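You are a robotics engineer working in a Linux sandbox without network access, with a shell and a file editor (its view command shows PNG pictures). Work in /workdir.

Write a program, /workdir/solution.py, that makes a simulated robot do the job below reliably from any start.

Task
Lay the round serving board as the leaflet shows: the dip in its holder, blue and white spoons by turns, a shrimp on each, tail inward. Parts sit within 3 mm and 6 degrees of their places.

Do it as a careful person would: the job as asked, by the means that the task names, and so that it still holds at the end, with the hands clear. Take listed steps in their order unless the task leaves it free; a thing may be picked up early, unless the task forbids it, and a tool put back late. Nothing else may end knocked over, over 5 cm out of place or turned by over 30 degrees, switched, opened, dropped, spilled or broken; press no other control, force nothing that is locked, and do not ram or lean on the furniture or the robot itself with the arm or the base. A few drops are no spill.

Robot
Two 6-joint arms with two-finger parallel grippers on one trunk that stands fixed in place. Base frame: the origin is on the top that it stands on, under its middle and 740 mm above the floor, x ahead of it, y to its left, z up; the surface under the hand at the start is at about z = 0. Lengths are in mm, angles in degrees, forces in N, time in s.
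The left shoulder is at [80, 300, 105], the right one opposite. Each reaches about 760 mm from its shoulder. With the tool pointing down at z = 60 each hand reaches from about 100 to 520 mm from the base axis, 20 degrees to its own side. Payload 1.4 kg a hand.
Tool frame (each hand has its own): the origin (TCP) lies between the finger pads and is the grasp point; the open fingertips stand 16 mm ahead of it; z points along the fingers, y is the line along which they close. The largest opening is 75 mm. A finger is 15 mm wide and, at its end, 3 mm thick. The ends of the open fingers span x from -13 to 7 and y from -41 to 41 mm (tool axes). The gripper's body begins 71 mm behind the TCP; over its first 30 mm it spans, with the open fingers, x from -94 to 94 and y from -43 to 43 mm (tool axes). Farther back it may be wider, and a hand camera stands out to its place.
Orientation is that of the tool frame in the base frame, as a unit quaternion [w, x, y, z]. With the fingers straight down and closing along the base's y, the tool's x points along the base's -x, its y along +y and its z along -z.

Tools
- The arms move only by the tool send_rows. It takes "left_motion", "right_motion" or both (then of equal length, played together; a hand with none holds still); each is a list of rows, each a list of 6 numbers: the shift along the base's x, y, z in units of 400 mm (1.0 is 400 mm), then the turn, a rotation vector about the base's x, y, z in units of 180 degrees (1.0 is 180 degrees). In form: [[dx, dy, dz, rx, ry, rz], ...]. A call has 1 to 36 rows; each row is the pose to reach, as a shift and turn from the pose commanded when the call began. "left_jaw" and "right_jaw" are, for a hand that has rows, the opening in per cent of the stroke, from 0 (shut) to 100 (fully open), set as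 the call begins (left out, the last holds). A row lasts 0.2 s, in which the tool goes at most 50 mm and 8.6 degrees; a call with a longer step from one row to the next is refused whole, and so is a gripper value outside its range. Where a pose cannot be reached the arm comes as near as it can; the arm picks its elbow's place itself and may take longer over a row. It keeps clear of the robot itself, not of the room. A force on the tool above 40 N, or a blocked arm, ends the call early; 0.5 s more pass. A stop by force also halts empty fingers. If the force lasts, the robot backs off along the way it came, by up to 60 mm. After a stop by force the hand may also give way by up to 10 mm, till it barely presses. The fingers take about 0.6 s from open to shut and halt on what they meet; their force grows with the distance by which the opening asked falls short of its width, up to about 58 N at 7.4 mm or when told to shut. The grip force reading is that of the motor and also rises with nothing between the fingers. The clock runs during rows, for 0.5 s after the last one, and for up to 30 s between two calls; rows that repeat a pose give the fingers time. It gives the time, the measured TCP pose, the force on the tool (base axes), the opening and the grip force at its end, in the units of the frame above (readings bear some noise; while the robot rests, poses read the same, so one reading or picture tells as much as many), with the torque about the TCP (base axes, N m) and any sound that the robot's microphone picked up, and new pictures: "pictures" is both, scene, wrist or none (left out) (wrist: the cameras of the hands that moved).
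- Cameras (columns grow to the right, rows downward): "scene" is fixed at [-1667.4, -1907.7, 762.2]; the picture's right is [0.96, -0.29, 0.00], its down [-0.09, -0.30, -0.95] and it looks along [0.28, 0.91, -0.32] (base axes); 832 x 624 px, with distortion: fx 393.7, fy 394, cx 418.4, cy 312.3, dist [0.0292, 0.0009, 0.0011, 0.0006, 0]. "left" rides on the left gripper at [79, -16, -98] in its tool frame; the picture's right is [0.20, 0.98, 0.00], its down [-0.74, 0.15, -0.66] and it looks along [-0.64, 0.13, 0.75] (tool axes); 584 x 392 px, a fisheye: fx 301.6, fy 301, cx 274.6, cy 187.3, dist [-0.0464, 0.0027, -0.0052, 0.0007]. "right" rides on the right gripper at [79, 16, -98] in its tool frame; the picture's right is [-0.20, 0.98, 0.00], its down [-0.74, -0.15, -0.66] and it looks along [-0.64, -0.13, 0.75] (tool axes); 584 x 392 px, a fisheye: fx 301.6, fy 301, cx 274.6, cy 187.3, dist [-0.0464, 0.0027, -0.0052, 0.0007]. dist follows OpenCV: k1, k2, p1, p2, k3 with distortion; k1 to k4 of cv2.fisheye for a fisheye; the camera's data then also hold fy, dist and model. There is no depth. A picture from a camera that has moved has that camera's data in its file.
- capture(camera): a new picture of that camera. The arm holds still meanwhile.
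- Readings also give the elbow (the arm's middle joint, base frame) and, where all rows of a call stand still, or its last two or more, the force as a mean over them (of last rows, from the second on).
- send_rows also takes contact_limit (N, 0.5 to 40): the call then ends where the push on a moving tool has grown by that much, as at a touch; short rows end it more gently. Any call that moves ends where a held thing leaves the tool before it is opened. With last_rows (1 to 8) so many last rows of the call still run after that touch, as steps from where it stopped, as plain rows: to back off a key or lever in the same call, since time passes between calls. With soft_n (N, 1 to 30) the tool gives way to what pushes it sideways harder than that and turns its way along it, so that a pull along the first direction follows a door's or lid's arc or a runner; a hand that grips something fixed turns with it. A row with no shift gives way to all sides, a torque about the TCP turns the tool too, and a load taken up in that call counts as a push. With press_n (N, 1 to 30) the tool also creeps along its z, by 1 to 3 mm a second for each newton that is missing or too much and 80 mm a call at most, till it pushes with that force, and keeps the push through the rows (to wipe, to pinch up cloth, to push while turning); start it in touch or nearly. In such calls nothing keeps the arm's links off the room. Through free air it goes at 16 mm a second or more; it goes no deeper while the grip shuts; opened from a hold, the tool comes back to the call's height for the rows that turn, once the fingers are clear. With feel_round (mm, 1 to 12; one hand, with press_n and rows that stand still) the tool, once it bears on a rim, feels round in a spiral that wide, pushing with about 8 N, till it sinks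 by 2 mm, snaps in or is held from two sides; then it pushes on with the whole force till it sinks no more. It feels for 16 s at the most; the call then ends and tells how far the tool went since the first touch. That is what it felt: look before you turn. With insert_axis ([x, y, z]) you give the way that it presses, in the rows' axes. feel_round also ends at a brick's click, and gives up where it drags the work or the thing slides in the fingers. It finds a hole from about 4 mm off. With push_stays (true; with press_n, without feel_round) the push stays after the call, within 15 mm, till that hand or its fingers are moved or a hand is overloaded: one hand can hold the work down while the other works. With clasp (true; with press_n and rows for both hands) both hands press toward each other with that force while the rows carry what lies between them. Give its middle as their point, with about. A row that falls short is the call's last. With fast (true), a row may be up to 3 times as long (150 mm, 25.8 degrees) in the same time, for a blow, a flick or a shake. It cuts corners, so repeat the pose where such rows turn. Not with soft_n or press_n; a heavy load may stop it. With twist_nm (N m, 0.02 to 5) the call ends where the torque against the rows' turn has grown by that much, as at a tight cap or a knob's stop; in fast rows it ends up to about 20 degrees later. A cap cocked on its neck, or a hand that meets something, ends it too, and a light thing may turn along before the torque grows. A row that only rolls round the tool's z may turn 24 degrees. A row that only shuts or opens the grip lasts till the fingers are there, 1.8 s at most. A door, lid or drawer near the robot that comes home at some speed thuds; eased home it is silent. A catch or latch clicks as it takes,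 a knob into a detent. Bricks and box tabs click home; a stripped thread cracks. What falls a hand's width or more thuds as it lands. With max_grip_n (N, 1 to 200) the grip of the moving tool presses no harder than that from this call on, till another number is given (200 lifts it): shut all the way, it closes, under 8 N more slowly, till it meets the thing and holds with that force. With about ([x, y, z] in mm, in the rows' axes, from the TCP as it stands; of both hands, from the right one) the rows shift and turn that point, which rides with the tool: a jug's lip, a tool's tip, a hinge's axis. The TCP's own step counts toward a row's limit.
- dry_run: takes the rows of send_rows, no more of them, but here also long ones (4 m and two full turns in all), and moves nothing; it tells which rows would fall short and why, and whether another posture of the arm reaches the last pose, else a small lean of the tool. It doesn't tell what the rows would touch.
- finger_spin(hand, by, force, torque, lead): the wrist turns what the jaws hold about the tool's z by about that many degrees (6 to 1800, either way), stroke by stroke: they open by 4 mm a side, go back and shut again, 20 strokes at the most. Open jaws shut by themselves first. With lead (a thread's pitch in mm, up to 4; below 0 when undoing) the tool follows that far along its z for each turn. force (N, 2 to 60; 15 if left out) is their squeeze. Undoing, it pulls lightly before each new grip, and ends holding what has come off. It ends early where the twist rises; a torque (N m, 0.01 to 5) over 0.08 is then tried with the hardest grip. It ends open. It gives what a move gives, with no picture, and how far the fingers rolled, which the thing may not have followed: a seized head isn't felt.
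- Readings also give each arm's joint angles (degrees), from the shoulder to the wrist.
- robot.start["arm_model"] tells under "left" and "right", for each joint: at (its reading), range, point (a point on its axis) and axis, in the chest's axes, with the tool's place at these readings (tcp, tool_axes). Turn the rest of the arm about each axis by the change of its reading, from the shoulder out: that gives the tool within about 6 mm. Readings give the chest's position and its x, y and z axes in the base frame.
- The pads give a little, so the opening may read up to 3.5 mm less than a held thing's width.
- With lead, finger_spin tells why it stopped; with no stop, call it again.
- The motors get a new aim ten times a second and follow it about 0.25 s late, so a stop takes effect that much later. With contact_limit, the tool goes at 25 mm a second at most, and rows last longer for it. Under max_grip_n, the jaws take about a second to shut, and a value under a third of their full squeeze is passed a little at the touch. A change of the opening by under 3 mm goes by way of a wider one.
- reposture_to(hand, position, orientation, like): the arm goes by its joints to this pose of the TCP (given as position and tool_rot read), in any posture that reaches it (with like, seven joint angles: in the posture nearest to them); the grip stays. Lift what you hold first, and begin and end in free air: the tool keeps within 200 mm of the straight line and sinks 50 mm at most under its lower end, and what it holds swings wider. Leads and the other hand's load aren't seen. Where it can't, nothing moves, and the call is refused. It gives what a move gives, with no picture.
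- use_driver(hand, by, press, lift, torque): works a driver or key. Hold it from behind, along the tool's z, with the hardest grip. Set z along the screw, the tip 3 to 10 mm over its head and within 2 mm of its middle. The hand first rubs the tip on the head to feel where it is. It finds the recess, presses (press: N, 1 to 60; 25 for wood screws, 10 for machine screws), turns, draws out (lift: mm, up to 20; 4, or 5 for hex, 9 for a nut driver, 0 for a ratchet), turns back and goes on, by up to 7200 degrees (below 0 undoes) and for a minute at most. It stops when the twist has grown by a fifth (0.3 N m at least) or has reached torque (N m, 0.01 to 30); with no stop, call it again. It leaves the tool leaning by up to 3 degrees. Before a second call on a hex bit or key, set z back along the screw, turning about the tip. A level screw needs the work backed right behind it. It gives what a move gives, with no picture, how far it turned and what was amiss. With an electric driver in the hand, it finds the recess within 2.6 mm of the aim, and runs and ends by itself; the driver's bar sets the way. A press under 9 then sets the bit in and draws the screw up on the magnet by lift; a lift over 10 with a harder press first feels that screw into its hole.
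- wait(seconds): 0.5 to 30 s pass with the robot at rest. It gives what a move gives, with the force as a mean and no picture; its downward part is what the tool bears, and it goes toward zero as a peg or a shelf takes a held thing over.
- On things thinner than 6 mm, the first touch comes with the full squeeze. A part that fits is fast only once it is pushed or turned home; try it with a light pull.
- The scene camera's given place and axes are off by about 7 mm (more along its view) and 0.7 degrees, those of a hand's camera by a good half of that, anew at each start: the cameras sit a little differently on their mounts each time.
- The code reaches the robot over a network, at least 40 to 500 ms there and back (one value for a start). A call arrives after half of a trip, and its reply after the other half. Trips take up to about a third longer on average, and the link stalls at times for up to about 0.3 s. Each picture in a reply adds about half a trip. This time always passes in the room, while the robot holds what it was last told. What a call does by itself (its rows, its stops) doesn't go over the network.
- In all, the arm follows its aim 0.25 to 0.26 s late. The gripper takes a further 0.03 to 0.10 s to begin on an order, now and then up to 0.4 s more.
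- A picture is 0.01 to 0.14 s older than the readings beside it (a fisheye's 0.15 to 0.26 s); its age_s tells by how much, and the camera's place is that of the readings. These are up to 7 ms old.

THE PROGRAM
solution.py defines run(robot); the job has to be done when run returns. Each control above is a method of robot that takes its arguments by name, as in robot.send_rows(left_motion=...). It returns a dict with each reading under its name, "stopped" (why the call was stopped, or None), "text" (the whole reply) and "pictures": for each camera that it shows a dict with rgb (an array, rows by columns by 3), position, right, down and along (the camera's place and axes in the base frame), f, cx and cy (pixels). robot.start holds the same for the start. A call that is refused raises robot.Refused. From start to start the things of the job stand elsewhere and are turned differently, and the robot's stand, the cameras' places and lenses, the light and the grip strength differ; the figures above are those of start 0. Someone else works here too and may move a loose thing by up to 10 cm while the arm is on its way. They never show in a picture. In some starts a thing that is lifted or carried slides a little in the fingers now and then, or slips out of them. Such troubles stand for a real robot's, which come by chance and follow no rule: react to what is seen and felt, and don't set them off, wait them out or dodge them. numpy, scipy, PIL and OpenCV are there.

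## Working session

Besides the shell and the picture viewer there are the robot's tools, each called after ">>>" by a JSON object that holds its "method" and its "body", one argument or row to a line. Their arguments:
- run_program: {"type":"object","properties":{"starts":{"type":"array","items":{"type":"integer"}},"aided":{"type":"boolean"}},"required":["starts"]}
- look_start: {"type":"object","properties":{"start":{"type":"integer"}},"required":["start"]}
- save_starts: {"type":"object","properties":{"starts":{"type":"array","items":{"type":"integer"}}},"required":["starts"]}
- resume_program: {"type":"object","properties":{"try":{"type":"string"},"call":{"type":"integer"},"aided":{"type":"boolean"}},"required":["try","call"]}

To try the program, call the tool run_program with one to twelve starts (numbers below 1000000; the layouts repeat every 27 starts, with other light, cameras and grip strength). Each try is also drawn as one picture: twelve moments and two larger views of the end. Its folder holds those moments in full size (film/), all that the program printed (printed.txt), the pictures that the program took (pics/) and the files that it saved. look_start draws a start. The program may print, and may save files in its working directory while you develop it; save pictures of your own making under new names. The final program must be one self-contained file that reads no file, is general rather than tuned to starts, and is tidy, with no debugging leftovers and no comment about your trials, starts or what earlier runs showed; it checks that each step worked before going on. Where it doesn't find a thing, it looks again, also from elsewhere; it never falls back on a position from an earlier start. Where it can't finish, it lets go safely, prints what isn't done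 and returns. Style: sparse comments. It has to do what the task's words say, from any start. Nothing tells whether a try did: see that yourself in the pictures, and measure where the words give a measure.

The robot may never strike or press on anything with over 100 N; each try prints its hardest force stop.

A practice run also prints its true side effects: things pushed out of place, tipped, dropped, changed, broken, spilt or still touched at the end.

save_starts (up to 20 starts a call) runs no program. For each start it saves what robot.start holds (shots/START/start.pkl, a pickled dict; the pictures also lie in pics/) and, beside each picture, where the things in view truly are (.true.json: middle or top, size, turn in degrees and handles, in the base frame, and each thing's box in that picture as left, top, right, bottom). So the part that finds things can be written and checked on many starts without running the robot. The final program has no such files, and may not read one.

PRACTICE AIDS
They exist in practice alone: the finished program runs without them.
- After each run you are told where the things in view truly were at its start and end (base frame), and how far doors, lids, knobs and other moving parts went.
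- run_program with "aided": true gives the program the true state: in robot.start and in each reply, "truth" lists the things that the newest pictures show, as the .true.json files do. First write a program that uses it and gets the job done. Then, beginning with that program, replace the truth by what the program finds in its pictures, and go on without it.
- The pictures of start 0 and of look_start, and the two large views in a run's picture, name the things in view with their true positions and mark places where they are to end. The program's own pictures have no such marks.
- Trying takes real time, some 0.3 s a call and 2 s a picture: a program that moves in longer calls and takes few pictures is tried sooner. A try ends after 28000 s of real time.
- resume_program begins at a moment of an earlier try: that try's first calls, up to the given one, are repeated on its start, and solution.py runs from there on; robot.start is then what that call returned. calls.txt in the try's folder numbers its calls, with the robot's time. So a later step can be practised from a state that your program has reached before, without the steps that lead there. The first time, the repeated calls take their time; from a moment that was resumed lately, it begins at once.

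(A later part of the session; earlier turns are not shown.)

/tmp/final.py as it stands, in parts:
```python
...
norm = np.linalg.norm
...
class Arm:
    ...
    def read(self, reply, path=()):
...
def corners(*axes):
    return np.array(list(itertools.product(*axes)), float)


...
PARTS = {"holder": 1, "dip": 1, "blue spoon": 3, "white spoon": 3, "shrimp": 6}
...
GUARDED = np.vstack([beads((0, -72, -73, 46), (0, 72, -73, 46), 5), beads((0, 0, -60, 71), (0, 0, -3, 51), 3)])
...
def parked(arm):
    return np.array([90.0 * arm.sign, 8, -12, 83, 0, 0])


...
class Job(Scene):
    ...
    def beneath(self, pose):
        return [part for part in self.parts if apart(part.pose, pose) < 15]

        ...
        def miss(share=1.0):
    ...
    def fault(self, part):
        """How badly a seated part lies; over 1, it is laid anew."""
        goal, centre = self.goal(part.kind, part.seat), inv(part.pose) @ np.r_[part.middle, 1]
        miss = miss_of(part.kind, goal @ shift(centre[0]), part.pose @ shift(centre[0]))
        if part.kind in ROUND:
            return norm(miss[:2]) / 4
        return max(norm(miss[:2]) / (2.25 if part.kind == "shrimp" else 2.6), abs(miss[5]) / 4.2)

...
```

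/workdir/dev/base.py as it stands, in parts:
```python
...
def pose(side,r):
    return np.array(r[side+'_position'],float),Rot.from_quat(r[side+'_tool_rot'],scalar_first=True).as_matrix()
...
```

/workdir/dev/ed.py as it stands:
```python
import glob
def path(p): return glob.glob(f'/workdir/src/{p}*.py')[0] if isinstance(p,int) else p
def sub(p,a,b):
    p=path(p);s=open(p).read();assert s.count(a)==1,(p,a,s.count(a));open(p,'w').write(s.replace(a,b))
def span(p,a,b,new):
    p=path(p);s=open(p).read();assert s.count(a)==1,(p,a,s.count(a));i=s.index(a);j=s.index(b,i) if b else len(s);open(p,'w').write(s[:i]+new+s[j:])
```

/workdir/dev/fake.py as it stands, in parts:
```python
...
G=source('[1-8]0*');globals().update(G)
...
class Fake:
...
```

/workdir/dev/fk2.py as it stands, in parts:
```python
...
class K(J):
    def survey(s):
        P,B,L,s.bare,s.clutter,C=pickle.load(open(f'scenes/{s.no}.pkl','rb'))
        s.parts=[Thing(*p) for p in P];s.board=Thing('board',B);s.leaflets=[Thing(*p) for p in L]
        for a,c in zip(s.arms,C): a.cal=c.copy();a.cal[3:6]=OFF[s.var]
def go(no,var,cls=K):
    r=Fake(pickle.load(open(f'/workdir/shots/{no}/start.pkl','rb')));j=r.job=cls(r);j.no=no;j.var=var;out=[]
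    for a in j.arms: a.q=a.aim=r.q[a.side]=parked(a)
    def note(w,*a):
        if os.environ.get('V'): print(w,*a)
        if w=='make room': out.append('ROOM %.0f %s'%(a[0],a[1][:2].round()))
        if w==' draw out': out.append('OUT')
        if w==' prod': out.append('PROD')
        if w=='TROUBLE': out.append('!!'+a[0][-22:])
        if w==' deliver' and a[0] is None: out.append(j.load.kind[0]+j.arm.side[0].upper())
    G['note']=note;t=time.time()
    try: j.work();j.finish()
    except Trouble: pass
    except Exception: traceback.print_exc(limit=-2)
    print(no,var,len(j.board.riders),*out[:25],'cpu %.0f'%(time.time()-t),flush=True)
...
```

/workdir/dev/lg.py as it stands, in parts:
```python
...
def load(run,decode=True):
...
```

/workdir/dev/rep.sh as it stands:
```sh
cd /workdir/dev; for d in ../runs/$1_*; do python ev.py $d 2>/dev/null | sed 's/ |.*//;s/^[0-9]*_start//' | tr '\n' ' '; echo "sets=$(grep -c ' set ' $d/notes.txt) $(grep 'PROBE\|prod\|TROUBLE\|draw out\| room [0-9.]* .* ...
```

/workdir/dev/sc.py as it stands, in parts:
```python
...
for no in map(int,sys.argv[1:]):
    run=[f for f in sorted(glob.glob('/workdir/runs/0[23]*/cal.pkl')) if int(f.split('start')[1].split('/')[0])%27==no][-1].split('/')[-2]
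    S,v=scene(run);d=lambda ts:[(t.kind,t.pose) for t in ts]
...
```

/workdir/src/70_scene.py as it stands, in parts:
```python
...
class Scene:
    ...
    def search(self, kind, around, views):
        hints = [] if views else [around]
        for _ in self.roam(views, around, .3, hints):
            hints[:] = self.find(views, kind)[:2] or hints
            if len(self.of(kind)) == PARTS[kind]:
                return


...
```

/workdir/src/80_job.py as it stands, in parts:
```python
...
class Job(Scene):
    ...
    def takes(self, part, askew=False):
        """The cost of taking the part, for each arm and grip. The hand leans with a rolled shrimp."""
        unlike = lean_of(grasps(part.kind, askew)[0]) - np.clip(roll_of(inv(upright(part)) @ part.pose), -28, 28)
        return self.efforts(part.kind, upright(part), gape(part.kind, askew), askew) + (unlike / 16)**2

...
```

>>> {"method": "run_program", "body": {
  "starts": [162,163,164,168,169,171,172,176,177],
  "aided": true
}}

```text
start 162: the program ran to its end; ended at 985 s after 455 calls; force stops 0; side effects: none; picture: runs/033_start162/film.png
truly, at the start (base frame, mm): round serving board middle [237.0, -57.0, 12.0], turned -82.0 degrees; blue tasting spoon middle [164.0, 173.0, 17.0], turned 151.0 degrees; baked kataifi shrimp middle [216.0, -312.0, 18.0], turned -82.0 degrees; white tasting spoon middle [185.0, 345.0, 17.0], turned -95.0 degrees; baked kataifi shrimp middle [223.0, -408.0, 18.0], turned -91.0 degrees; blue tasting spoon middle [293.0, 178.0, 17.0], turned 81.0 degrees; baked kataifi shrimp middle [324.0, -337.0, 18.0], turned -175.0 degrees; white tasting spoon middle [275.0, 347.0, 17.0], turned 74.0 degrees; baked kataifi shrimp middle [305.0, -608.0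, 14.0], turned 46.0 degrees; blue tasting spoon middle [370.0, 199.0, 17.0], turned 94.0 degrees; baked kataifi shrimp middle [463.0, -434.0, 14.0], turned 117.0 degrees; white tasting spoon middle [474.0, 331.0, 17.0], turned 179.0 degrees; baked kataifi shrimp middle [339.0, -402.0, 18.0], turned -90.0 degrees; copper dip holder middle [445.0, 160.0, 14.0], turned -90.0 degrees; pepper dip cup middle [436.0, -187.0, 21.0], turned -168.0 degrees; aluminium oven tray middle [278.0, -358.0, 6.0], turned -87.0 degrees
truly, at the end (base frame, mm): round serving board middle [237.0, -57.0, 12.0], turned -82.0 degrees; blue tasting spoon middle [255.0, -178.0, 34.0], turned -81.0 degrees; baked kataifi shrimp middle [170.0, -109.0, 41.0], turned -142.0 degrees; white tasting spoon middle [140.0, -132.0, 34.0], turned -142.0 degrees; baked kataifi shrimp middle [225.0, 28.0, 41.0], turned 98.0 degrees; blue tasting spoon middle [121.0, -10.0, 34.0], turned 158.0 degrees; baked kataifi shrimp middle [249.0, -140.0, 41.0], turned -82.0 degrees; white tasting spoon middle [352.0, -103.0, 34.0], turned -22.0 degrees; baked kataifi shrimp middle [304.0, -4.0, 41.0], turned 37.0 degrees; blue tasting spoon middle [335.0, 20.0, 34.0], turned 38.0 degrees; baked kataifi shrimp middle [157.0, -25.0, 41.0], turned 158.0 degrees; white tasting spoon middle [220.0, 67.0, 34.0], turned 97.0 degrees; baked kataifi shrimp middle [314.0, -88.0, 41.0], turned -22.0 degrees; copper dip holder middle [236.0, -57.0, 31.0], turned 24.0 degrees; pepper dip cup middle [236.0, -57.0, 49.0], turned 79.0 degrees; domed brass lid middle [240.0, 650.0, 12.0], turned -90.0 degrees
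real 1365 s, cpu 125 s, 228 pics

start 163: the program ran to its end; ended at 1004 s after 511 calls; force stops 0; side effects: none; picture: runs/033_start163/film.png
truly, at the start (base frame, mm): round serving board middle [262.0, -100.0, 12.0], turned -6.0 degrees; blue tasting spoon middle [117.0, 174.0, 17.0], turned 92.0 degrees; baked kataifi shrimp middle [226.0, -346.0, 18.0], turned -85.0 degrees; white tasting spoon middle [226.0, 345.0, 17.0], turned -85.0 degrees; baked kataifi shrimp middle [114.0, -429.0, 14.0], turned -100.0 degrees; blue tasting spoon middle [248.0, 120.0, 17.0], turned 146.0 degrees; baked kataifi shrimp middle [286.0, -346.0, 18.0], turned -96.0 degrees; white tasting spoon middle [301.0, 356.0, 17.0], turned 92.0 degrees; baked kataifi shrimp middle [331.0, -557.0, 14.0], turned 32.0 degrees; blue tasting spoon middle [363.0, 172.0, 17.0], turned 92.0 degrees; baked kataifi shrimp middle [422.0, -424.0, 15.0], turned -158.0 degrees; white tasting spoon middle [488.0, 325.0, 17.0], turned 70.0 degrees; baked kataifi shrimp middle [318.0, -459.0, 18.0], turned 41.0 degrees; copper dip holder middle [449.0, 196.0, 14.0], turned -83.0 degrees; pepper dip cup middle [456.0, -331.0, 21.0], turned -35.0 degrees; aluminium oven tray middle [285.0, -395.0, 6.0], turned -90.0 degrees
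truly, at the end (base frame, mm): round serving board middle [262.0, -100.0, 12.0], turned -6.0 degrees; blue tasting spoon middle [385.0, -114.0, 34.0], turned -6.0 degrees; baked kataifi shrimp middle [211.0, -169.0, 41.0], turned -126.0 degrees; white tasting spoon middle [140.0, -88.0, 34.0], turned 174.0 degrees; baked kataifi shrimp middle [179.0, -92.0, 41.0], turned 173.0 degrees; blue tasting spoon middle [189.0, -200.0, 34.0], turned -126.0 degrees; baked kataifi shrimp middle [229.0, -22.0, 41.0], turned 114.0 degrees; white tasting spoon middle [336.0, -1.0, 34.0], turned 54.0 degrees; baked kataifi shrimp middle [313.0, -32.0, 41.0], turned 53.0 degrees; blue tasting spoon middle [212.0, 14.0, 34.0], turned 114.0 degrees; baked kataifi shrimp middle [296.0, -177.0, 41.0], turned -66.0 degrees; white tasting spoon middle [312.0, -212.0, 34.0], turned -66.0 degrees; copper dip holder middle [263.0, -101.0, 31.0], turned 90.0 degrees; pepper dip cup middle [263.0, -101.0, 49.0], turned 150.0 degrees; domed brass lid middle [240.0, 650.0, 12.0], turned -90.0 degrees; spacer sleeve middle [125.0, -830.0, 31.0], turned -90.0 degrees
real 1448 s, cpu 135 s, 253 pics

start 164: the program ran to its end; ended at 1000 s after 506 calls; force stops 0; side effects: none; picture: runs/033_start164/film.png
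truly, at the start (base frame, mm): round serving board middle [317.0, -366.0, 12.0], turned -87.0 degrees; baked kataifi shrimp middle [173.0, -667.0, 18.0], turned -99.0 degrees; white tasting spoon middle [168.0, 64.0, 17.0], turned -147.0 degrees; baked kataifi shrimp middle [146.0, -767.0, 18.0], turned 16.0 degrees; blue tasting spoon middle [273.0, -110.0, 17.0], turned 99.0 degrees; baked kataifi shrimp middle [287.0, -746.0, 18.0], turned 179.0 degrees; white tasting spoon middle [298.0, 32.0, 17.0], turned -63.0 degrees; baked kataifi shrimp middle [239.0, -816.0, 18.0], turned -174.0 degrees; blue tasting spoon middle [371.0, -116.0, 17.0], turned 97.0 degrees; baked kataifi shrimp middle [429.0, -565.0, 14.0], turned -123.0 degrees; white tasting spoon middle [479.0, 31.0, 17.0], turned -81.0 degrees; baked kataifi shrimp middle [479.0, -721.0, 14.0], turned -62.0 degrees; copper dip holder middle [458.0, -102.0, 14.0], turned -161.0 degrees; pepper dip cup middle [65.0, -508.0, 21.0], turned 12.0 degrees; brass crank middle [367.0, 338.0, 17.0], turned -78.0 degrees; domed brass lid middle [240.0, 350.0, 12.0], turned -90.0 degrees
truly, at the end (base frame, mm): round serving board middle [317.0, -366.0, 12.0], turned -87.0 degrees; baked kataifi shrimp middle [246.0, -412.0, 41.0], turned -147.0 degrees; white tasting spoon middle [212.0, -433.0, 34.0], turned -147.0 degrees; baked kataifi shrimp middle [241.0, -327.0, 41.0], turned 153.0 degrees; blue tasting spoon middle [323.0, -490.0, 34.0], turned -87.0 degrees; baked kataifi shrimp middle [313.0, -282.0, 41.0], turned 93.0 degrees; white tasting spoon middle [310.0, -243.0, 34.0], turned 93.0 degrees; baked kataifi shrimp middle [321.0, -452.0, 41.0], turned -87.0 degrees; blue tasting spoon middle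 [420.0, -299.0, 34.0], turned 33.0 degrees; baked kataifi shrimp middle [393.0, -404.0, 41.0], turned -27.0 degrees; white tasting spoon middle [427.0, -422.0, 34.0], turned -27.0 degrees; baked kataifi shrimp middle [386.0, -320.0, 41.0], turned 31.0 degrees; copper dip holder middle [317.0, -366.0, 31.0], turned 139.0 degrees; pepper dip cup middle [317.0, -366.0, 49.0], turned -150.0 degrees; aluminium oven tray middle [219.0, -728.0, 6.0], turned -104.0 degrees; flanged mill foot middle [290.0, 610.0, 26.0], turned -90.0 degrees
real 1524 s, cpu 164 s, 250 pics

start 168: the program ran to its end; ended at 914 s after 480 calls; force stops 0; side effects: none; picture: runs/033_start168/film.png
truly, at the start (base frame, mm): round serving board middle [327.0, -269.0, 12.0], turned -100.0 degrees; blue tasting spoon middle [65.0, -137.0, 17.0], turned -141.0 degrees; baked kataifi shrimp middle [144.0, -519.0, 18.0], turned -87.0 degrees; white tasting spoon middle [149.0, -4.0, 17.0], turned 144.0 degrees; baked kataifi shrimp middle [142.0, -615.0, 18.0], turned -96.0 degrees; blue tasting spoon middle [294.0, -14.0, 17.0], turned -102.0 degrees; baked kataifi shrimp middle [204.0, -522.0, 18.0], turned -98.0 degrees; white tasting spoon middle [216.0, 144.0, 17.0], turned -79.0 degrees; baked kataifi shrimp middle [198.0, -618.0, 18.0], turned -89.0 degrees; blue tasting spoon middle [391.0, -22.0, 17.0], turned 94.0 degrees; baked kataifi shrimp middle [262.0, -594.0, 18.0], turned 104.0 degrees; white tasting spoon middle [358.0, 133.0, 17.0], turned 107.0 degrees; baked kataifi shrimp middle [372.0, -757.0, 14.0], turned 17.0 degrees; copper dip holder middle [463.0, -47.0, 14.0], turned -89.0 degrees; pepper dip cup middle [428.0, -549.0, 21.0],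 turned -12.0 degrees; brass crank middle [367.0, 438.0, 17.0], turned -78.0 degrees
truly, at the end (base frame, mm): round serving board middle [327.0, -269.0, 12.0], turned -100.0 degrees; blue tasting spoon middle [212.0, -312.0, 34.0], turned -160.0 degrees; baked kataifi shrimp middle [341.0, -185.0, 41.0], turned 80.0 degrees; white tasting spoon middle [443.0, -226.0, 34.0], turned 21.0 degrees; baked kataifi shrimp middle [406.0, -240.0, 41.0], turned 20.0 degrees; blue tasting spoon middle [347.0, -147.0, 34.0], turned 81.0 degrees; baked kataifi shrimp middle [313.0, -353.0, 41.0], turned -100.0 degrees; white tasting spoon middle [231.0, -191.0, 34.0], turned 141.0 degrees; baked kataifi shrimp middle [392.0, -324.0, 41.0], turned -40.0 degrees; blue tasting spoon middle [422.0, -348.0, 34.0], turned -39.0 degrees; baked kataifi shrimp middle [248.0, -299.0, 41.0], turned -160.0 degrees; white tasting spoon middle [306.0, -392.0, 34.0], turned -99.0 degrees; baked kataifi shrimp middle [261.0, -215.0, 41.0], turned 141.0 degrees; copper dip holder middle [327.0, -269.0, 31.0], turned 7.0 degrees; pepper dip cup middle [326.0, -269.0, 49.0], turned 23.0 degrees; aluminium oven tray middle [201.0, -571.0, 6.0], turned -92.0 degrees
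real 1448 s, cpu 190 s, 240 pics

start 169: the program ran to its end; ended at 1200 s after 563 calls; force stops 0; side effects: none; picture: runs/033_start169/film.png
truly, at the start (base frame, mm): round serving board middle [275.0, -377.0, 12.0], turned -87.0 degrees; blue tasting spoon middle [184.0, -155.0, 17.0], turned -159.0 degrees; baked kataifi shrimp middle [45.0, -536.0, 14.0], turned -132.0 degrees; white tasting spoon middle [190.0, 118.0, 17.0], turned -161.0 degrees; baked kataifi shrimp middle [66.0, -693.0, 14.0], turned -99.0 degrees; blue tasting spoon middle [303.0, -104.0, 17.0], turned 88.0 degrees; baked kataifi shrimp middle [286.0, -646.0, 18.0], turned -96.0 degrees; white tasting spoon middle [292.0, 41.0, 17.0], turned 92.0 degrees; baked kataifi shrimp middle [284.0, -742.0, 18.0], turned -87.0 degrees; blue tasting spoon middle [404.0, -153.0, 17.0], turned 85.0 degrees; baked kataifi shrimp middle [259.0, -553.0, 14.0], turned -171.0 degrees; white tasting spoon middle [428.0, -8.0, 17.0], turned -160.0 degrees; baked kataifi shrimp middle [357.0, -723.0, 18.0], turned 82.0 degrees; copper dip holder middle [485.0, -149.0, 14.0], turned -162.0 degrees; pepper dip cup middle [450.0, -621.0, 21.0], turned -121.0 degrees; brass crank middle [367.0, 338.0, 17.0], turned -78.0 degrees
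truly, at the end (base frame, mm): round serving board middle [294.0, -376.0, 12.0], turned -87.0 degrees; blue tasting spoon middle [183.0, -320.0, 34.0], turned 154.0 degrees; baked kataifi shrimp middle [222.0, -423.0, 41.0], turned -147.0 degrees; white tasting spoon middle [190.0, -444.0, 34.0], turned -147.0 degrees; baked kataifi shrimp middle [365.0, -329.0, 41.0], turned 33.0 degrees; blue tasting spoon middle [303.0, -498.0, 34.0], turned -86.0 degrees; baked kataifi shrimp middle [300.0, -460.0, 41.0], turned -87.0 degrees; white tasting spoon middle [404.0, -431.0, 34.0], turned -26.0 degrees; baked kataifi shrimp middle [370.0, -413.0, 41.0], turned -26.0 degrees; blue tasting spoon middle [397.0, -307.0, 34.0], turned 34.0 degrees; baked kataifi shrimp middle [218.0, -338.0, 41.0], turned 153.0 degrees; white tasting spoon middle [284.0, -253.0, 34.0], turned 96.0 degrees; baked kataifi shrimp middle [288.0, -291.0, 41.0], turned 94.0 degrees; copper dip holder middle [294.0, -375.0, 31.0], turned -67.0 degrees; pepper dip cup middle [294.0, -376.0, 49.0], turned -103.0 degrees; flanged mill foot middle [290.0, 610.0, 26.0], turned -90.0 degrees
real 1698 s, cpu 181 s, 256 pics

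start 171: the program ran to its end; ended at 923 s after 454 calls; force stops 0; side effects: none; picture: runs/033_start171/film.png
truly, at the start (base frame, mm): round serving board middle [279.0, -77.0, 12.0], turned -88.0 degrees; blue tasting spoon middle [65.0, 110.0, 17.0], turned -100.0 degrees; baked kataifi shrimp middle [308.0, -258.0, 14.0], turned 158.0 degrees; white tasting spoon middle [205.0, 319.0, 17.0], turned 112.0 degrees; baked kataifi shrimp middle [198.0, -394.0, 18.0], turned -71.0 degrees; blue tasting spoon middle [234.0, 164.0, 17.0], turned 78.0 degrees; baked kataifi shrimp middle [267.0, -377.0, 18.0], turned -103.0 degrees; white tasting spoon middle [295.0, 373.0, 17.0], turned 95.0 degrees; baked kataifi shrimp middle [253.0, -472.0, 18.0], turned -94.0 degrees; blue tasting spoon middle [364.0, 194.0, 17.0], turned -91.0 degrees; baked kataifi shrimp middle [323.0, -384.0, 18.0], turned -95.0 degrees; white tasting spoon middle [473.0, 335.0, 17.0], turned 69.0 degrees; baked kataifi shrimp middle [424.0, -363.0, 14.0], turned -83.0 degrees; copper dip holder middle [481.0, 190.0, 14.0], turned -127.0 degrees; pepper dip cup middle [444.0, -274.0, 21.0], turned -94.0 degrees; aluminium oven tray middle [259.0, -425.0, 6.0], turned -97.0 degrees
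truly, at the end (base frame, mm): round serving board middle [279.0, -77.0, 12.0], turned -88.0 degrees; blue tasting spoon middle [283.0, -201.0, 34.0], turned -88.0 degrees; baked kataifi shrimp middle [207.0, -122.0, 41.0], turned -148.0 degrees; white tasting spoon middle [274.0, 47.0, 34.0], turned 93.0 degrees; baked kataifi shrimp middle [203.0, -37.0, 41.0], turned 152.0 degrees; blue tasting spoon middle [169.0, -18.0, 34.0], turned 152.0 degrees; baked kataifi shrimp middle [281.0, -162.0, 41.0], turned -88.0 degrees; white tasting spoon middle [173.0, -142.0, 34.0], turned -148.0 degrees; baked kataifi shrimp middle [276.0, 8.0, 41.0], turned 92.0 degrees; blue tasting spoon middle [384.0, -12.0, 34.0], turned 32.0 degrees; baked kataifi shrimp middle [350.0, -32.0, 41.0], turned 32.0 degrees; white tasting spoon middle [387.0, -135.0, 34.0], turned -28.0 degrees; baked kataifi shrimp middle [353.0, -117.0, 41.0], turned -28.0 degrees; copper dip holder middle [279.0, -76.0, 31.0], turned -169.0 degrees; pepper dip cup middle [279.0, -75.0, 49.0], turned -61.0 degrees; domed brass lid middle [240.0, 650.0, 12.0], turned -90.0 degrees
real 1342 s, cpu 145 s, 225 pics

start 172: the program ran to its end; ended at 883 s after 454 calls; force stops 0; side effects: none; picture: runs/033_start172/film.png
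truly, at the start (base frame, mm): round serving board middle [292.0, 20.0, 12.0], turned 60.0 degrees; blue tasting spoon middle [202.0, 303.0, 17.0], turned 82.0 degrees; baked kataifi shrimp middle [211.0, -239.0, 18.0], turned -86.0 degrees; white tasting spoon middle [181.0, 539.0, 17.0], turned 164.0 degrees; baked kataifi shrimp middle [212.0, -335.0, 18.0], turned -95.0 degrees; blue tasting spoon middle [281.0, 305.0, 17.0], turned 94.0 degrees; baked kataifi shrimp middle [285.0, -230.0, 18.0], turned -124.0 degrees; white tasting spoon middle [302.0, 451.0, 17.0], turned 83.0 degrees; baked kataifi shrimp middle [268.0, -336.0, 18.0], turned -88.0 degrees; blue tasting spoon middle [361.0, 302.0, 17.0], turned 93.0 degrees; baked kataifi shrimp middle [428.0, -304.0, 14.0], turned 87.0 degrees; white tasting spoon middle [423.0, 478.0, 17.0], turned -6.0 degrees; baked kataifi shrimp middle [411.0, -431.0, 14.0], turned -15.0 degrees; copper dip holder middle [493.0, 347.0, 14.0], turned -66.0 degrees; pepper dip cup middle [531.0, -249.0, 21.0], turned 74.0 degrees; aluminium oven tray middle [270.0, -288.0, 6.0], turned -91.0 degrees
truly, at the end (base frame, mm): round serving board middle [292.0, 20.0, 12.0], turned 60.0 degrees; blue tasting spoon middle [354.0, -87.0, 34.0], turned -59.0 degrees; baked kataifi shrimp middle [206.0, 20.0, 41.0], turned -179.0 degrees; white tasting spoon middle [230.0, 126.0, 34.0], turned 120.0 degrees; baked kataifi shrimp middle [248.0, 91.0, 41.0], turned 120.0 degrees; blue tasting spoon middle [167.0, 19.0, 34.0], turned -180.0 degrees; baked kataifi shrimp middle [249.0, -54.0, 41.0], turned -120.0 degrees; white tasting spoon middle [231.0, -88.0, 34.0], turned -119.0 degrees; blue tasting spoon middle [352.0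, 127.0, 34.0], turned 60.0 degrees; baked kataifi shrimp middle [376.0, 21.0, 41.0], turned 0.0 degrees; white tasting spoon middle [414.0, 21.0, 34.0], turned 1.0 degrees; baked kataifi shrimp middle [334.0, 95.0, 41.0], turned 60.0 degrees; copper dip holder middle [292.0, 20.0, 31.0], turned -123.0 degrees; pepper dip cup middle [292.0, 20.0, 49.0], turned -18.0 degrees; spacer sleeve middle [125.0, -730.0, 31.0], turned -90.0 degrees; spacer sleeve middle [85.0, -785.0, 31.0], turned -90.0 degrees
real 1282 s, cpu 133 s, 226 pics

start 176: the program ran to its end; ended at 1123 s after 557 calls; force stops 0; side effects: none; picture: runs/033_start176/film.png
truly, at the start (base frame, mm): round serving board middle [319.0, -254.0, 12.0], turned -92.0 degrees; baked kataifi shrimp middle [307.0, -447.0, 14.0], turned 59.0 degrees; white tasting spoon middle [168.0, 88.0, 17.0], turned -27.0 degrees; baked kataifi shrimp middle [218.0, -661.0, 18.0], turned -92.0 degrees; blue tasting spoon middle [204.0, -37.0, 17.0], turned -79.0 degrees; baked kataifi shrimp middle [271.0, -588.0, 18.0], turned 179.0 degrees; white tasting spoon middle [288.0, 104.0, 17.0], turned 79.0 degrees; baked kataifi shrimp middle [274.0, -658.0, 18.0], turned -85.0 degrees; blue tasting spoon middle [379.0, -31.0, 17.0], turned 91.0 degrees; baked kataifi shrimp middle [421.0, -590.0, 14.0], turned 101.0 degrees; white tasting spoon middle [401.0, 220.0, 17.0], turned 76.0 degrees; baked kataifi shrimp middle [333.0, -656.0, 18.0], turned -91.0 degrees; copper dip holder middle [457.0, 77.0, 14.0], turned -120.0 degrees; pepper dip cup middle [437.0, -448.0, 21.0], turned 177.0 degrees; brass crank middle [367.0, 438.0, 17.0], turned -78.0 degrees; leaflet middle [602.0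, -275.0, 133.0], turned -88.0 degrees
truly, at the end (base frame, mm): round serving board middle [319.0, -254.0, 12.0], turned -92.0 degrees; blue tasting spoon middle [314.0, -377.0, 34.0], turned -92.0 degrees; baked kataifi shrimp middle [246.0, -210.0, 41.0], turned 149.0 degrees; white tasting spoon middle [210.0, -314.0, 34.0], turned -151.0 degrees; baked kataifi shrimp middle [322.0, -169.0, 41.0], turned 89.0 degrees; blue tasting spoon middle [213.0, -189.0, 34.0], turned 148.0 degrees; baked kataifi shrimp middle [244.0, -295.0, 41.0], turned -152.0 degrees; white tasting spoon middle [424.0, -318.0, 34.0], turned -32.0 degrees; baked kataifi shrimp middle [393.0, -215.0, 41.0], turned 28.0 degrees; blue tasting spoon middle [428.0, -195.0, 34.0], turned 29.0 degrees; baked kataifi shrimp middle [316.0, -338.0, 41.0], turned -92.0 degrees; white tasting spoon middle [323.0, -129.0, 34.0], turned 88.0 degrees; baked kataifi shrimp middle [391.0, -298.0, 41.0], turned -32.0 degrees; copper dip holder middle [320.0, -254.0, 31.0], turned -30.0 degrees; pepper dip cup middle [319.0, -254.0, 49.0], turned -18.0 degrees; aluminium oven tray middle [273.0, -611.0, 6.0], turned -88.0 degrees
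real 1681 s, cpu 202 s, 265 pics

start 177: the program ran to its end; ended at 1216 s after 516 calls; force stops 0; side effects: none; picture: runs/033_start177/film.png
truly, at the start (base frame, mm): round serving board middle [296.0, -367.0, 12.0], turned -91.0 degrees; blue tasting spoon middle [166.0, -133.0, 17.0], turned -53.0 degrees; baked kataifi shrimp middle [71.0, -527.0, 14.0], turned -114.0 degrees; white tasting spoon middle [159.0, 57.0, 17.0], turned 120.0 degrees; baked kataifi shrimp middle [190.0, -737.0, 18.0], turned -92.0 degrees; blue tasting spoon middle [287.0, -141.0, 17.0], turned 76.0 degrees; baked kataifi shrimp middle [194.0, -546.0, 14.0], turned 20.0 degrees; white tasting spoon middle [269.0, 7.0, 17.0], turned 77.0 degrees; baked kataifi shrimp middle [269.0, -733.0, 18.0], turned -121.0 degrees; blue tasting spoon middle [377.0, -100.0, 17.0], turned 90.0 degrees; baked kataifi shrimp middle [367.0, -694.0, 18.0], turned -126.0 degrees; white tasting spoon middle [446.0, 6.0, 17.0], turned -86.0 degrees; baked kataifi shrimp middle [287.0, -807.0, 18.0], turned -119.0 degrees; copper dip holder middle [445.0, -131.0, 14.0], turned -91.0 degrees; pepper dip cup middle [500.0, -698.0, 21.0], turned 19.0 degrees; brass crank middle [367.0, 338.0, 17.0], turned -78.0 degrees
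truly, at the end (base frame, mm): round serving board middle [296.0, -367.0, 12.0], turned -91.0 degrees; blue tasting spoon middle [187.0, -426.0, 34.0], turned -151.0 degrees; baked kataifi shrimp middle [221.0, -407.0, 41.0], turned -151.0 degrees; white tasting spoon middle [293.0, -491.0, 34.0], turned -91.0 degrees; baked kataifi shrimp middle [369.0, -327.0, 41.0], turned 28.0 degrees; blue tasting spoon middle [300.0, -243.0, 34.0], turned 90.0 degrees; baked kataifi shrimp middle [223.0, -324.0, 41.0], turned 148.0 degrees; white tasting spoon middle [403.0, -308.0, 34.0], turned 29.0 degrees; baked kataifi shrimp middle [298.0, -282.0, 41.0], turned 90.0 degrees; blue tasting spoon middle [400.0, -431.0, 34.0], turned -32.0 degrees; baked kataifi shrimp middle [294.0, -453.0, 41.0], turned -91.0 degrees; white tasting spoon middle [189.0, -304.0, 34.0], turned 149.0 degrees; baked kataifi shrimp middle [367.0, -410.0, 41.0], turned -29.0 degrees; copper dip holder middle [296.0, -367.0, 31.0], turned -151.0 degrees; pepper dip cup middle [296.0, -368.0, 49.0], turned 92.0 degrees; flanged mill foot middle [290.0, 610.0, 26.0], turned -90.0 degrees
real 1671 s, cpu 193 s, 257 pics
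```

```bash
cd /workdir && sh dev/rep.sh 033 2>&1 | cut -c1-330; cat /tmp/a.txt /tmp/b.txt | awk '$3!=14'; cd dev; V=1 python3 fk2.py 3 21 2>&1 | grep "^plan\|prod\|TROU\|^21" | head -7 | cut -c1-200; grep -h -A1 "plan blue spoon \[ [5-7]" ../runs/0[23]*_start{21,48,156}/notes.txt | cut -c1-120
```

```text
162 n=14 alt worst 1.7 mm 1 deg sets=14 
163 n=14 alt worst 1.7 mm 1 deg sets=14 183 held thing left tool|183 blue spoon is not in fingers|
164 n=14 alt worst 1.9 mm 2 deg sets=14 220 held thing left tool|221 white spoon is not in fingers|
168 n=14 alt worst 2.0 mm 1 deg sets=15 
169 n=14 alt worst 3.6 mm 3 deg sets=14 138 room 3.95 [7.2 1.3 0. ] [18.2 1.2 0.1|359 held thing left tool|360 white spoon is not in fingers|
171 n=14 alt worst 2.0 mm 1 deg sets=14 
172 n=14 alt worst 2.8 mm 1 deg sets=14 125 blue spoon is not where it was|
176 n=14 alt worst 2.0 mm 1 deg sets=14 221 blue spoon has slid in fingers|270 draw out [6.9 4. 0. ] 27.36 20.3|493 shrimp is not where it was|
177 n=14 alt worst 1.9 mm 2 deg sets=15 202 held thing left tool|203 blue spoon is not in fingers|
17 3 13 PROD cpu 56
21 3 13 PROD !! take the blue spoon') wL cpu 50
plan holder [451.7 531.1  -0.1] seat 0 5.352007669972126
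plan dip [361.3  27.1   0. ] seat 0 3.945820644754921
plan blue spoon [376.8 441.8   0.1] seat 0 5.190915099956052
plan blue spoon [271. 474.   0.] seat 2 4.403648131915299
plan blue spoon [ 66.7 440.7   0. ] seat 4 33.83508878237134
 prod inf left [ 40.7 440.7  19. ] [ 72.7 440.7  19. ] 180.0 158.88
TROUBLE Trouble('no hand can take the blue spoon')
[147 337s] plan blue spoon [ 66.8 440.9  -0. ] seat 3 [1.9 inf]
[147 337s]  fetch left [180.   0.   8.] [ 62.5 -28.5  60.6  57.    9.8  82.1]
--
[177 389s] plan blue spoon [ 67.7 440.9  -0.8] seat 5 [ 2. inf]
[177 389s]  fetch left [-0.  0. -0.] [103.3 -21.5  54.9  54.2   2.  -56.9]
--
[181 399s] plan blue spoon [ 65.5 441.   -2.1] seat 5 [3.3 inf]
[181 399s]  fetch left [ -0.   0. -16.] [ 87.5 -29.9  58.6  53.7  17.2 -72. ]
--
[185 406s] plan blue spoon [ 66.3 441.2  -1.6] seat 5 [4.8 inf]
[185 406s]  fetch left [-0.  0.  8.] [109.9 -15.   52.6  55.2  -3.9 -50.2]
--
[189 413s] plan blue spoon [ 66.6 440.5  -2. ] seat 5 [5.1 inf]
[189 413s]  fetch left [ -0.   0. -24.] [ 76.9 -30.7  59.7  55.4  25.9 -82.7]
--
[193 420s] plan blue spoon [ 66.4 441.1  -1.1] seat 5 [6.7 inf]
[193 420s]  fetch left [-0.  0. -8.] [ 95.9 -26.5  56.8  53.7   9.4 -64. ]
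--
[197 427s] plan blue spoon [ 66.5 440.9  -1.8] seat 5 [8.3 inf]
[197 427s]  fetch left [ -0.   0. -24.] [ 76.8 -30.5  59.6  55.4  26.  -82.9]
--
[201 434s] plan blue spoon [ 66.8 441.2  -1.1] seat 5 [8.4 inf]
[201 434s]  fetch left [-0.  0.  8.] [109.6 -15.1  52.5  55.4  -3.7 -50.4]
--
[205 441s] plan blue spoon [ 66.6 440.3  -1.7] seat 5 [10.4  inf]
[205 441s]  fetch left [-0.  0. -8.] [ 95.7 -26.7  57.   53.7   9.5 -64.3]
--
[209 448s] plan blue spoon [ 65.7 440.9  -1.9] seat 5 [11.6  inf]
[209 448s]  fetch left [ -0.   0. -24.] [ 77.1 -30.6  59.6  55.2  26.1 -82.4]
--
[213 454s] plan blue spoon [ 67.  441.   -1.3] seat 5 [11.9  inf]
[213 454s]  fetch left [-0.  0.  8.] [109.4 -15.2  52.6  55.3  -3.7 -50.6]
--
[217 461s] plan blue spoon [ 66.8 440.   -2. ] seat 5 [14.2  inf]
[217 461s]  fetch left [-0.  0. -8.] [ 95.5 -26.7  57.1  53.6   9.6 -64.5]
--
[221 468s] plan blue spoon [ 66.  441.   -1.9] seat 5 [14.8  inf]
[221 468s]  fetch left [ -0.   0. -24.] [ 76.8 -30.4  59.6  55.3  26.2 -82.8]
--
[225 475s] plan blue spoon [ 66.8 440.7  -1.3] seat 5 [15.5  inf]
[225 475s]  fetch left [-0.  0.  8.] [109.3 -15.2  52.6  55.3  -3.5 -50.5]
--
[229 482s] plan blue spoon [ 66.7 440.2  -1.9] seat 5 [17.6  inf]
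[229 482s]  fetch left [ -0.   0. -16.] [ 86.3 -29.9  58.6  54.1  17.8 -73.2]
--
[233 489s] plan blue spoon [ 66.2 441.1  -1.3] seat 5 [18.5  inf]
[233 489s]  fetch left [-0.  0.  8.] [109.5 -15.2  52.5  55.3  -3.5 -50.6]
--
[237 496s] plan blue spoon [ 66.8 440.6  -1.9] seat 5 [19.1  inf]
[237 496s]  fetch left [ -0.   0. -24.] [ 76.3 -30.4  59.6  55.5  26.4 -83.3]
--
[241 503s] plan blue spoon [ 66.6 440.8  -1.5] seat 5 [20.4  inf]
[241 503s]  fetch left [-0.  0. -8.] [ 95.3 -26.5  56.9  53.6   9.8 -64.4]
--
[245 510s] plan blue spoon [ 65.9 440.5  -2. ] seat 5 [22.1  inf]
[245 510s]  fetch left [-0.  0.  8.] [109.6 -15.2  52.7  55.2  -3.4 -50.6]
--
[249 516s] plan blue spoon [ 66.  440.1  -2.4] seat 5 [22.5  inf]
[249 516s]  fetch left [ -0.   0. -24.] [ 76.4 -30.4  59.7  55.5  26.4 -83.2]
--
[253 523s] plan blue spoon [ 66.3 440.4  -1.9] seat 5 [24.1  inf]
[253 523s]  fetch left [-0.  0. -8.] [ 95.3 -26.6  57.   53.6   9.9 -64.3]
--
[257 530s] plan blue spoon [ 65.8 440.8  -2.4] seat 5 [25.7  inf]
[257 530s]  fetch left [-0.  0.  8.] [109.5 -15.2  52.7  55.   -3.3 -50.8]
--
[190 356s] plan blue spoon [ 66.7 440.7  -0. ] seat 4 [inf inf]
[190 356s]  fetch left [-28.   0.   8.] [102.5  -9.7  47.9  56.5  -1.8 -29.9]
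--
[201 511s] plan blue spoon [ 66.7 440.8  -0. ] seat 4 33.83
[201 511s]  fetch left [-28.   0.   8.] [102.3 -10.1  48.1  56.7  -1.7 -30.4]
```

```bash
cd /workdir && for r in 169 172; do python3 dev/ev.py runs/033_start$r | cut -d'|' -f2; grep "inspect" runs/033_start$r/notes.txt | tail -14 | awk '{$1="";$2="";$3=""; print}' | sed 's/free.*fault//; s/| err.*//' | tr -s ' ' | tr '\n' ';'; echo; grep "inspect board\|  room\|\]    board" runs/033_start$r/notes.txt | tr -s ' '| cut -c1-150;  done; grep " set " runs/033_start169/notes.txt | tr -s ' ' | cut -c1-100 | sed -n 3,8p
```

```text
 b0:2.9/1 b2:1.8/1 b4:1.0/1 d0:0.0/0 h0:1.0/0 s0:1.6/0 s1:1.5/1 s2:1.0/0 s3:1.7/1 s4:0.8/0 s5:1.5/0 w1:1.1/1 w3:3.6/3 w5:0.9/0
 white spoon 3 0.94 0.94 0.59 [ 0.4 -1.2 -0.6] ; blue spoon 4 0.87 0.86 0.77 [-1.3 1. 1.1] ; blue spoon 2 0.91 0.89 0.42 [ 0.9 -0.6 -0.1] ; holder 0 0.87 0.85 0.23 [-0.1 0.9 0. ] ; white spoon 1 0.97 0.96 0.9 [-0.4 1.3 2.3] ; white spoon 5 0.93 0.93 0.36 [-0.9 0.1 0.4] ; blue spoon 0 0.95 0.94 0.1 [-0.1 0.2 0.1] ; dip 0 0.99 0.99 0.12 [-0.5 0. 0. ] ; shrimp 3 0.89 0.89 0.7 [ 1.4 -0.7 0.3] ; shrimp 4 0.92 0.93 0.32 [-0.3 0.6 0. ] ; shrimp 2 0.95 0.94 0.5 [1.1 0. 0.1] ; shrimp 1 0.92 0.91 0.54 [0.4 1.1 0.1] ; shrimp 5 0.92 0.92 0.39 [-0.7 0.7 0.6] ; shrimp 0 0.89 0.89 0.19 [-0.3 -0.3 -0.2] ;
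[49 148s] board [ 273. -374.4 -0.1] 33.48 est-true [-0.2 3.3 -1.1] yaw 0.5 tilt 0.1/0 z [0.0, 23.0]
[109 284s] room -2.83 [11. -0.1 0.1] [11. -0.1 0.1] 153.77 est-true [ 3.8 -0.9 -1.1] yaw 0.8 tilt 0.0/0 z [0.0, 23.0]
[138 348s] room 3.95 [7.2 1.3 0. ] [18.2 1.2 0.1] 34.07 est-true [-0.7 3.9 -1.1] yaw 1.1 tilt 0.0/0 z [0.0, 23.0]
[169 411s] inspect board 0.96 [ 0.3 -0.1 0. -0. -0. 0. ]
[205 483s] inspect board 0.97 [-0.4 0.1 -0. -0. -0.1 0. ]
[285 628s] inspect board 0.95 [-0.2 0.2 0. -0. -0. -0. ]
[368 788s] inspect board 0.96 [-0.4 0.1 -0. -0. -0. 0.1]
[405 895s] inspect board 0.97 [-0.1 0.1 -0. -0. -0. -0. ]
[558 1181s] inspect board 0.91 [-0. 0.3 -0. -0. 0. -0. ]
 b0:1.8/0 b2:1.8/0 b4:0.3/1 d0:0.0/0 h0:0.0/0 s0:1.8/0 s1:2.8/0 s2:1.5/1 s3:1.1/0 s4:0.9/1 s5:1.1/0 w1:1.0/0 w3:1.3/1 w5:1.8/1
 white spoon 4 0.93 0.93 0.26 [-0.3 0.5 0.2] ; blue spoon 5 0.69 0.72 0.29 [-0.3 -0.1 1.2] ; blue spoon 3 0.87 0.88 0.36 [ 0.9 0.4 -0.3] ; holder 0 0.86 0.85 0.12 [ 0.3 0.3 -0. ] ; blue spoon 1 0.86 0.85 0.53 [-0.5 1.2 0.2] ; white spoon 0 0.96 0.96 0.48 [-1.2 0.2 0.2] ; white spoon 2 0.58 0.56 0.45 [-1.2 0.2 -0.1] ; dip 0 0.98 0.98 0.1 [-0. 0.4 -0. ] ; shrimp 5 0.91 0.91 0.33 [ 0.2 -0.7 0.2] ; shrimp 4 0.86 0.87 0.48 [ 0.7 -0.9 -0.2] ; shrimp 0 0.92 0.93 0.39 [-0.8 0.3 -0.4] ; shrimp 2 0.87 0.87 0.87 [-1. 1.8 0.3] ; shrimp 3 0.9 0.88 0.47 [ 0.9 -0.4 0.6] ; shrimp 1 0.91 0.91 0.49 [1. 0.5 0.2] ;
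[45 97s] board [282.4 18.6 -0.2] -0.14 est-true [-9.6 -1.4 -1.2] yaw -0.1 tilt 0.1/0 z [0.0, 23.0]
[80 188s] inspect board 0.96 [-0.1 0.3 0. 0. 0. 0. ]
[122 267s] inspect board 0.98 [-0.5 -0.2 -0. 0. -0. 0. ]
[213 434s] inspect board 0.97 [ 0.5 -0.1 -0. -0. -0. 0. ]
[292 570s] inspect board 0.96 [ 0.1 -0. -0. -0. 0. -0.1]
[453 874s] inspect board 0.92 [ 0.3 0.2 -0. -0. 0. 0. ]
[229 525s] set 0.94 [ 0.1 0.4 -0.1 0. 0. 0. ] | err [-0.6 1.6 -0.1] yaw -1.0 true tilt 0 z [17.0, 51
[253 564s] set 0.9 [-0.3 1.1 -0.1 0. 0.1 0.2] | err [-0.4 -1. -0.1] yaw -0.8 true tilt 0 z [17.0, 51
[277 609s] set 0.87 [-0.6 0.9 -0. 0. 0. 0.2] | err [ 1.5 0.7 -0. ] yaw -0.8 true tilt 0 z [17.0, 51.
[317 693s] set 0.95 [-0.3 0.4 -0.2 0.1 0.2 0.2] | err [ 1. 2. -0.3] yaw -0.8 true tilt 0 z [17.0, 51
[349 747s] set 0.96 [-1. 0. -0. 0.2 -0. 1.9] | err [-1.1 0. 0. ] yaw -1.1 true tilt 0 z [17.0, 51.0]
[396 858s] set 0.96 [-0.7 0.5 -0.2 -0.1 0.2 -0.4] | err [ 0.9 -0.5 -0.1] yaw -0.4 true tilt 0 z [17.
```

```bash
cd /workdir && cat > dev/t8.py <<'E'
import glob,re,numpy as np
w=lambda a:(a+30)%60-30
N=[]
for f in sorted(glob.glob('runs/029*/notes.txt')+glob.glob('runs/03*/notes.txt')):
    T=open(f).read()
    y0=float(re.search(r'\]    board \[.*?\] (\S+)',T)[1]);ys=[float(x) for x in re.findall(r'  room \S+ \[.*?\] \[.*?\] (\S+)',T)]
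    e=[float(x) for x in re.findall(r'inspect (?:\w+ spoon|shrimp) .*err \[.*?\] yaw (\S+)',T)][-12:]
    own=[float(x.split()[1]) for x in re.findall(r'inspect \w+ spoon .*fault \S+ \[(.*?)\]',T)][-6:]
    if ys: print(f[5:-10],[round(w(y-y0),2) for y in ys],'board yaw err %.2f'%-np.mean(e),'own tang %.2f'%np.mean(own))
    else: N.append(-np.mean(e))
print(np.round(N,1),np.mean(N),np.std(N))
E
python3 dev/t8.py
```

```text
029_start11 [0.56] board yaw err 0.44 own tang 0.17
029_start19 [1.12] board yaw err 0.16 own tang 0.18
029_start25 [0.46, 1.34] board yaw err 0.51 own tang 0.13
029_start4 [0.36] board yaw err -0.01 own tang -0.28
029_start45 [0.93, 1.38] board yaw err 0.24 own tang -0.53
029_start7 [0.62] board yaw err 0.37 own tang 0.02
029_start72 [0.77] board yaw err -0.24 own tang 0.28
030_start100 [0.77] board yaw err -0.19 own tang 0.25
030_start106 [0.22, 1.32] board yaw err 0.34 own tang 0.10
030_start4 [0.28] board yaw err 0.20 own tang -0.18
030_start99 [0.99] board yaw err -0.07 own tang 0.65
031_start106 [0.7, 1.19] board yaw err -0.01 own tang 0.00
031_start119 [0.16, 0.38] board yaw err -0.06 own tang 0.37
031_start126 [0.74, 1.19, 1.56] board yaw err -0.43 own tang 0.02
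032_start139 [0.15] board yaw err 0.03 own tang 0.15
032_start140 [0.26] board yaw err 0.47 own tang 0.28
032_start159 [0.21] board yaw err 0.21 own tang 0.07
032_start167 [0.17] board yaw err 0.33 own tang 0.10
033_start169 [0.29, 0.59] board yaw err 0.41 own tang 0.13
[ 0.1  0.2 -0.4 -0.5 -0.2 -0.   0.2 -0.1 -0.5 -0.2  0.1  0.5 -0.2 -0.7
 -0.  -0.6 -0.1 -0.2 -0.2  0.2 -0.1  0.2  0.2 -0.2] -0.11180555555555556 0.2874991612977568
```

```bash
cd /workdir/dev && cat > t6.py <<'E'
from fk2 import *
Z=np.array([c[0][3:6] for f in sorted(glob.glob('/workdir/runs/0[23]*/cal.pkl')) for c in pickle.load(open(f,'rb'))])
Z=np.unique(Z.round(0),axis=0,return_index=True)[1],Z;Z=Z[1][Z[0]];print(len(Z))
G0=GUARDED.copy()
for no in range(27):
    r=Fake(pickle.load(open(f'/workdir/shots/{no}/start.pkl','rb')));j=r.job=K(r);j.no=no;j.var=4
    for a in j.arms: a.q=a.aim=r.q[a.side]=parked(a)
    j.survey();P=list(j.parts);order=list(PARTS)
    for p in P:
        j.parts=[o for o in P if o is p or order.index(o.kind)>order.index(p.kind)]
        def ok(z,lee=0):
            G['GUARDED']=G0-(0,0,0,lee)
            for a in j.arms: a.cal[3:6]=z
            return j.takes(p).min()<np.inf or j.takes(p,True).min()<np.inf
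        if all(ok(z) for z in corners((-5,5.5),(-4,4),(-5,5))): continue
        bad=[z for z in Z if not ok(z)]
        print(no,p.kind,p.pose[:2,3].round(),len(bad),[sum(not ok(z,l) for z in bad) for l in (2,4,6,9)],flush=True)
E
timeout 570 python3 t6.py | sed 's/np.int64//g'; ls -t q*.py g*.py | head; grep -l "GUARD\|dry" *.py
```

```text
72
17 shrimp [ 128. -390.] 4 [2, 1, 0, 0]
21 blue spoon [ 67. 441.] 0 [0, 0, 0, 0]
q3.py
q2.py
q1.py
g3.py
g2.py
g1.py
ex5.py
n1.py
n2.py
t6.py
```

```bash
cd /workdir/dev && cat > a.py <<'E'
from ed import *
sub(80,'''        return max(norm(miss[:2]) / (2.25 if part.kind == "shrimp" else 2.6), abs(miss[5]) / 4.2)''','''        laden = "spoon" in part.kind and len(self.beneath(part.pose)) > 1
        return max(norm(miss[:2]) / (2.6 if laden else 2.2), abs(miss[5]) / 4.2)''')
E
python3 a.py; python3 final.py /workdir/solution.py; cd ..; cp solution.py old/final_034.py; grep -n "#" solution.py | cut -c1-150; grep -n "open(\|truth\|print(" solution.py
```

```text
never used {'_'}
undefined {'trouble'}
long [] lines 1947
32:# Geometry
106:# Kinematics, in the frame of an arm's foot at shoulder height
194:# One arm: its readings, its calibration and its moves
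196:# Calibration: joint zeros (6), camera mount (6), foot shift (3), foot tilt (2) and the lens
197:# (focal length, its excess in y, centre (2), distortion).
354:# The things: convex pieces, each with the colour that it shows at its outline
460:# Pictures
462:# Lower bounds, upper bounds and their softness, for log brightness, log red/green and
463:# log green/blue, all taken against the colour of the table.
616:        # Its lower edge lies in its own shadow.
621:# How far outlines stray from the shapes, and the distance from the camera within which the hand casts its shade.
643:            # Under the hand, white may be darker than what lies behind it.
648:            # Seen at a flat angle, the crust may shine pale.
686:            # Light and blur swell or shrink an outline as a whole; that says little of distance.
801:# The colour by which a thing is first noticed, the height where it shows and half its width.
852:    # On the table a part is taken to lie flat, unless it fits much better leaning.
913:# Room to move in
918:# The robot itself keeps a hand out of this zone round each foot.
937:        # A spoon in its seat turns at the least touch, so it is given a wider berth.
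1005:# Grasps
1008:# Height of the gripped spot on the part, and how far the fingers reach past it.
1010:# How deep a part sinks into what bears it.
1121:# Getting to know the table
1129:# What lies farther to the side of the board belongs to other jobs.
1220:            # The tray lies round the shrimps and is low.
1341:# The job
1347:# Offsets, along and across the fingers, that are tried where a part stands on a rim.
1377:    # Planning
1463:        # A shrimp that has rolled far is turned back one flat side at a time.
1516:                # The joints yield, so their aims run on by what they lack. A slight lift eases the pull.
1528:    # Taking
1560:        # A part that was found again where it seemed to be missing is merely hard to see from here.
1607:            # The fingers stay within and above the spoon's rim.
1696:    # Setting down
1734:        # The arm's own errors at this posture are put on a copy of the board.
1752:                # The fingers open above the spoon's rim, lest they jam in its bowl.
1819:    # Checking
1839:            # Covered hollows tell little of how the board is turned.
1863:                # It rides along when its bearer is laid anew, and is judged after that.
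1913:        # What the spoons' handles would overhang, or the board be drawn against, is moved aside first.
1935:                print(f"Not done: {len(self.vacant(kind))} x {kind} not in place.")
1937:            print("Not done: the last check of the board.")
1945:        print(f"Stopped: {trouble}.")
```

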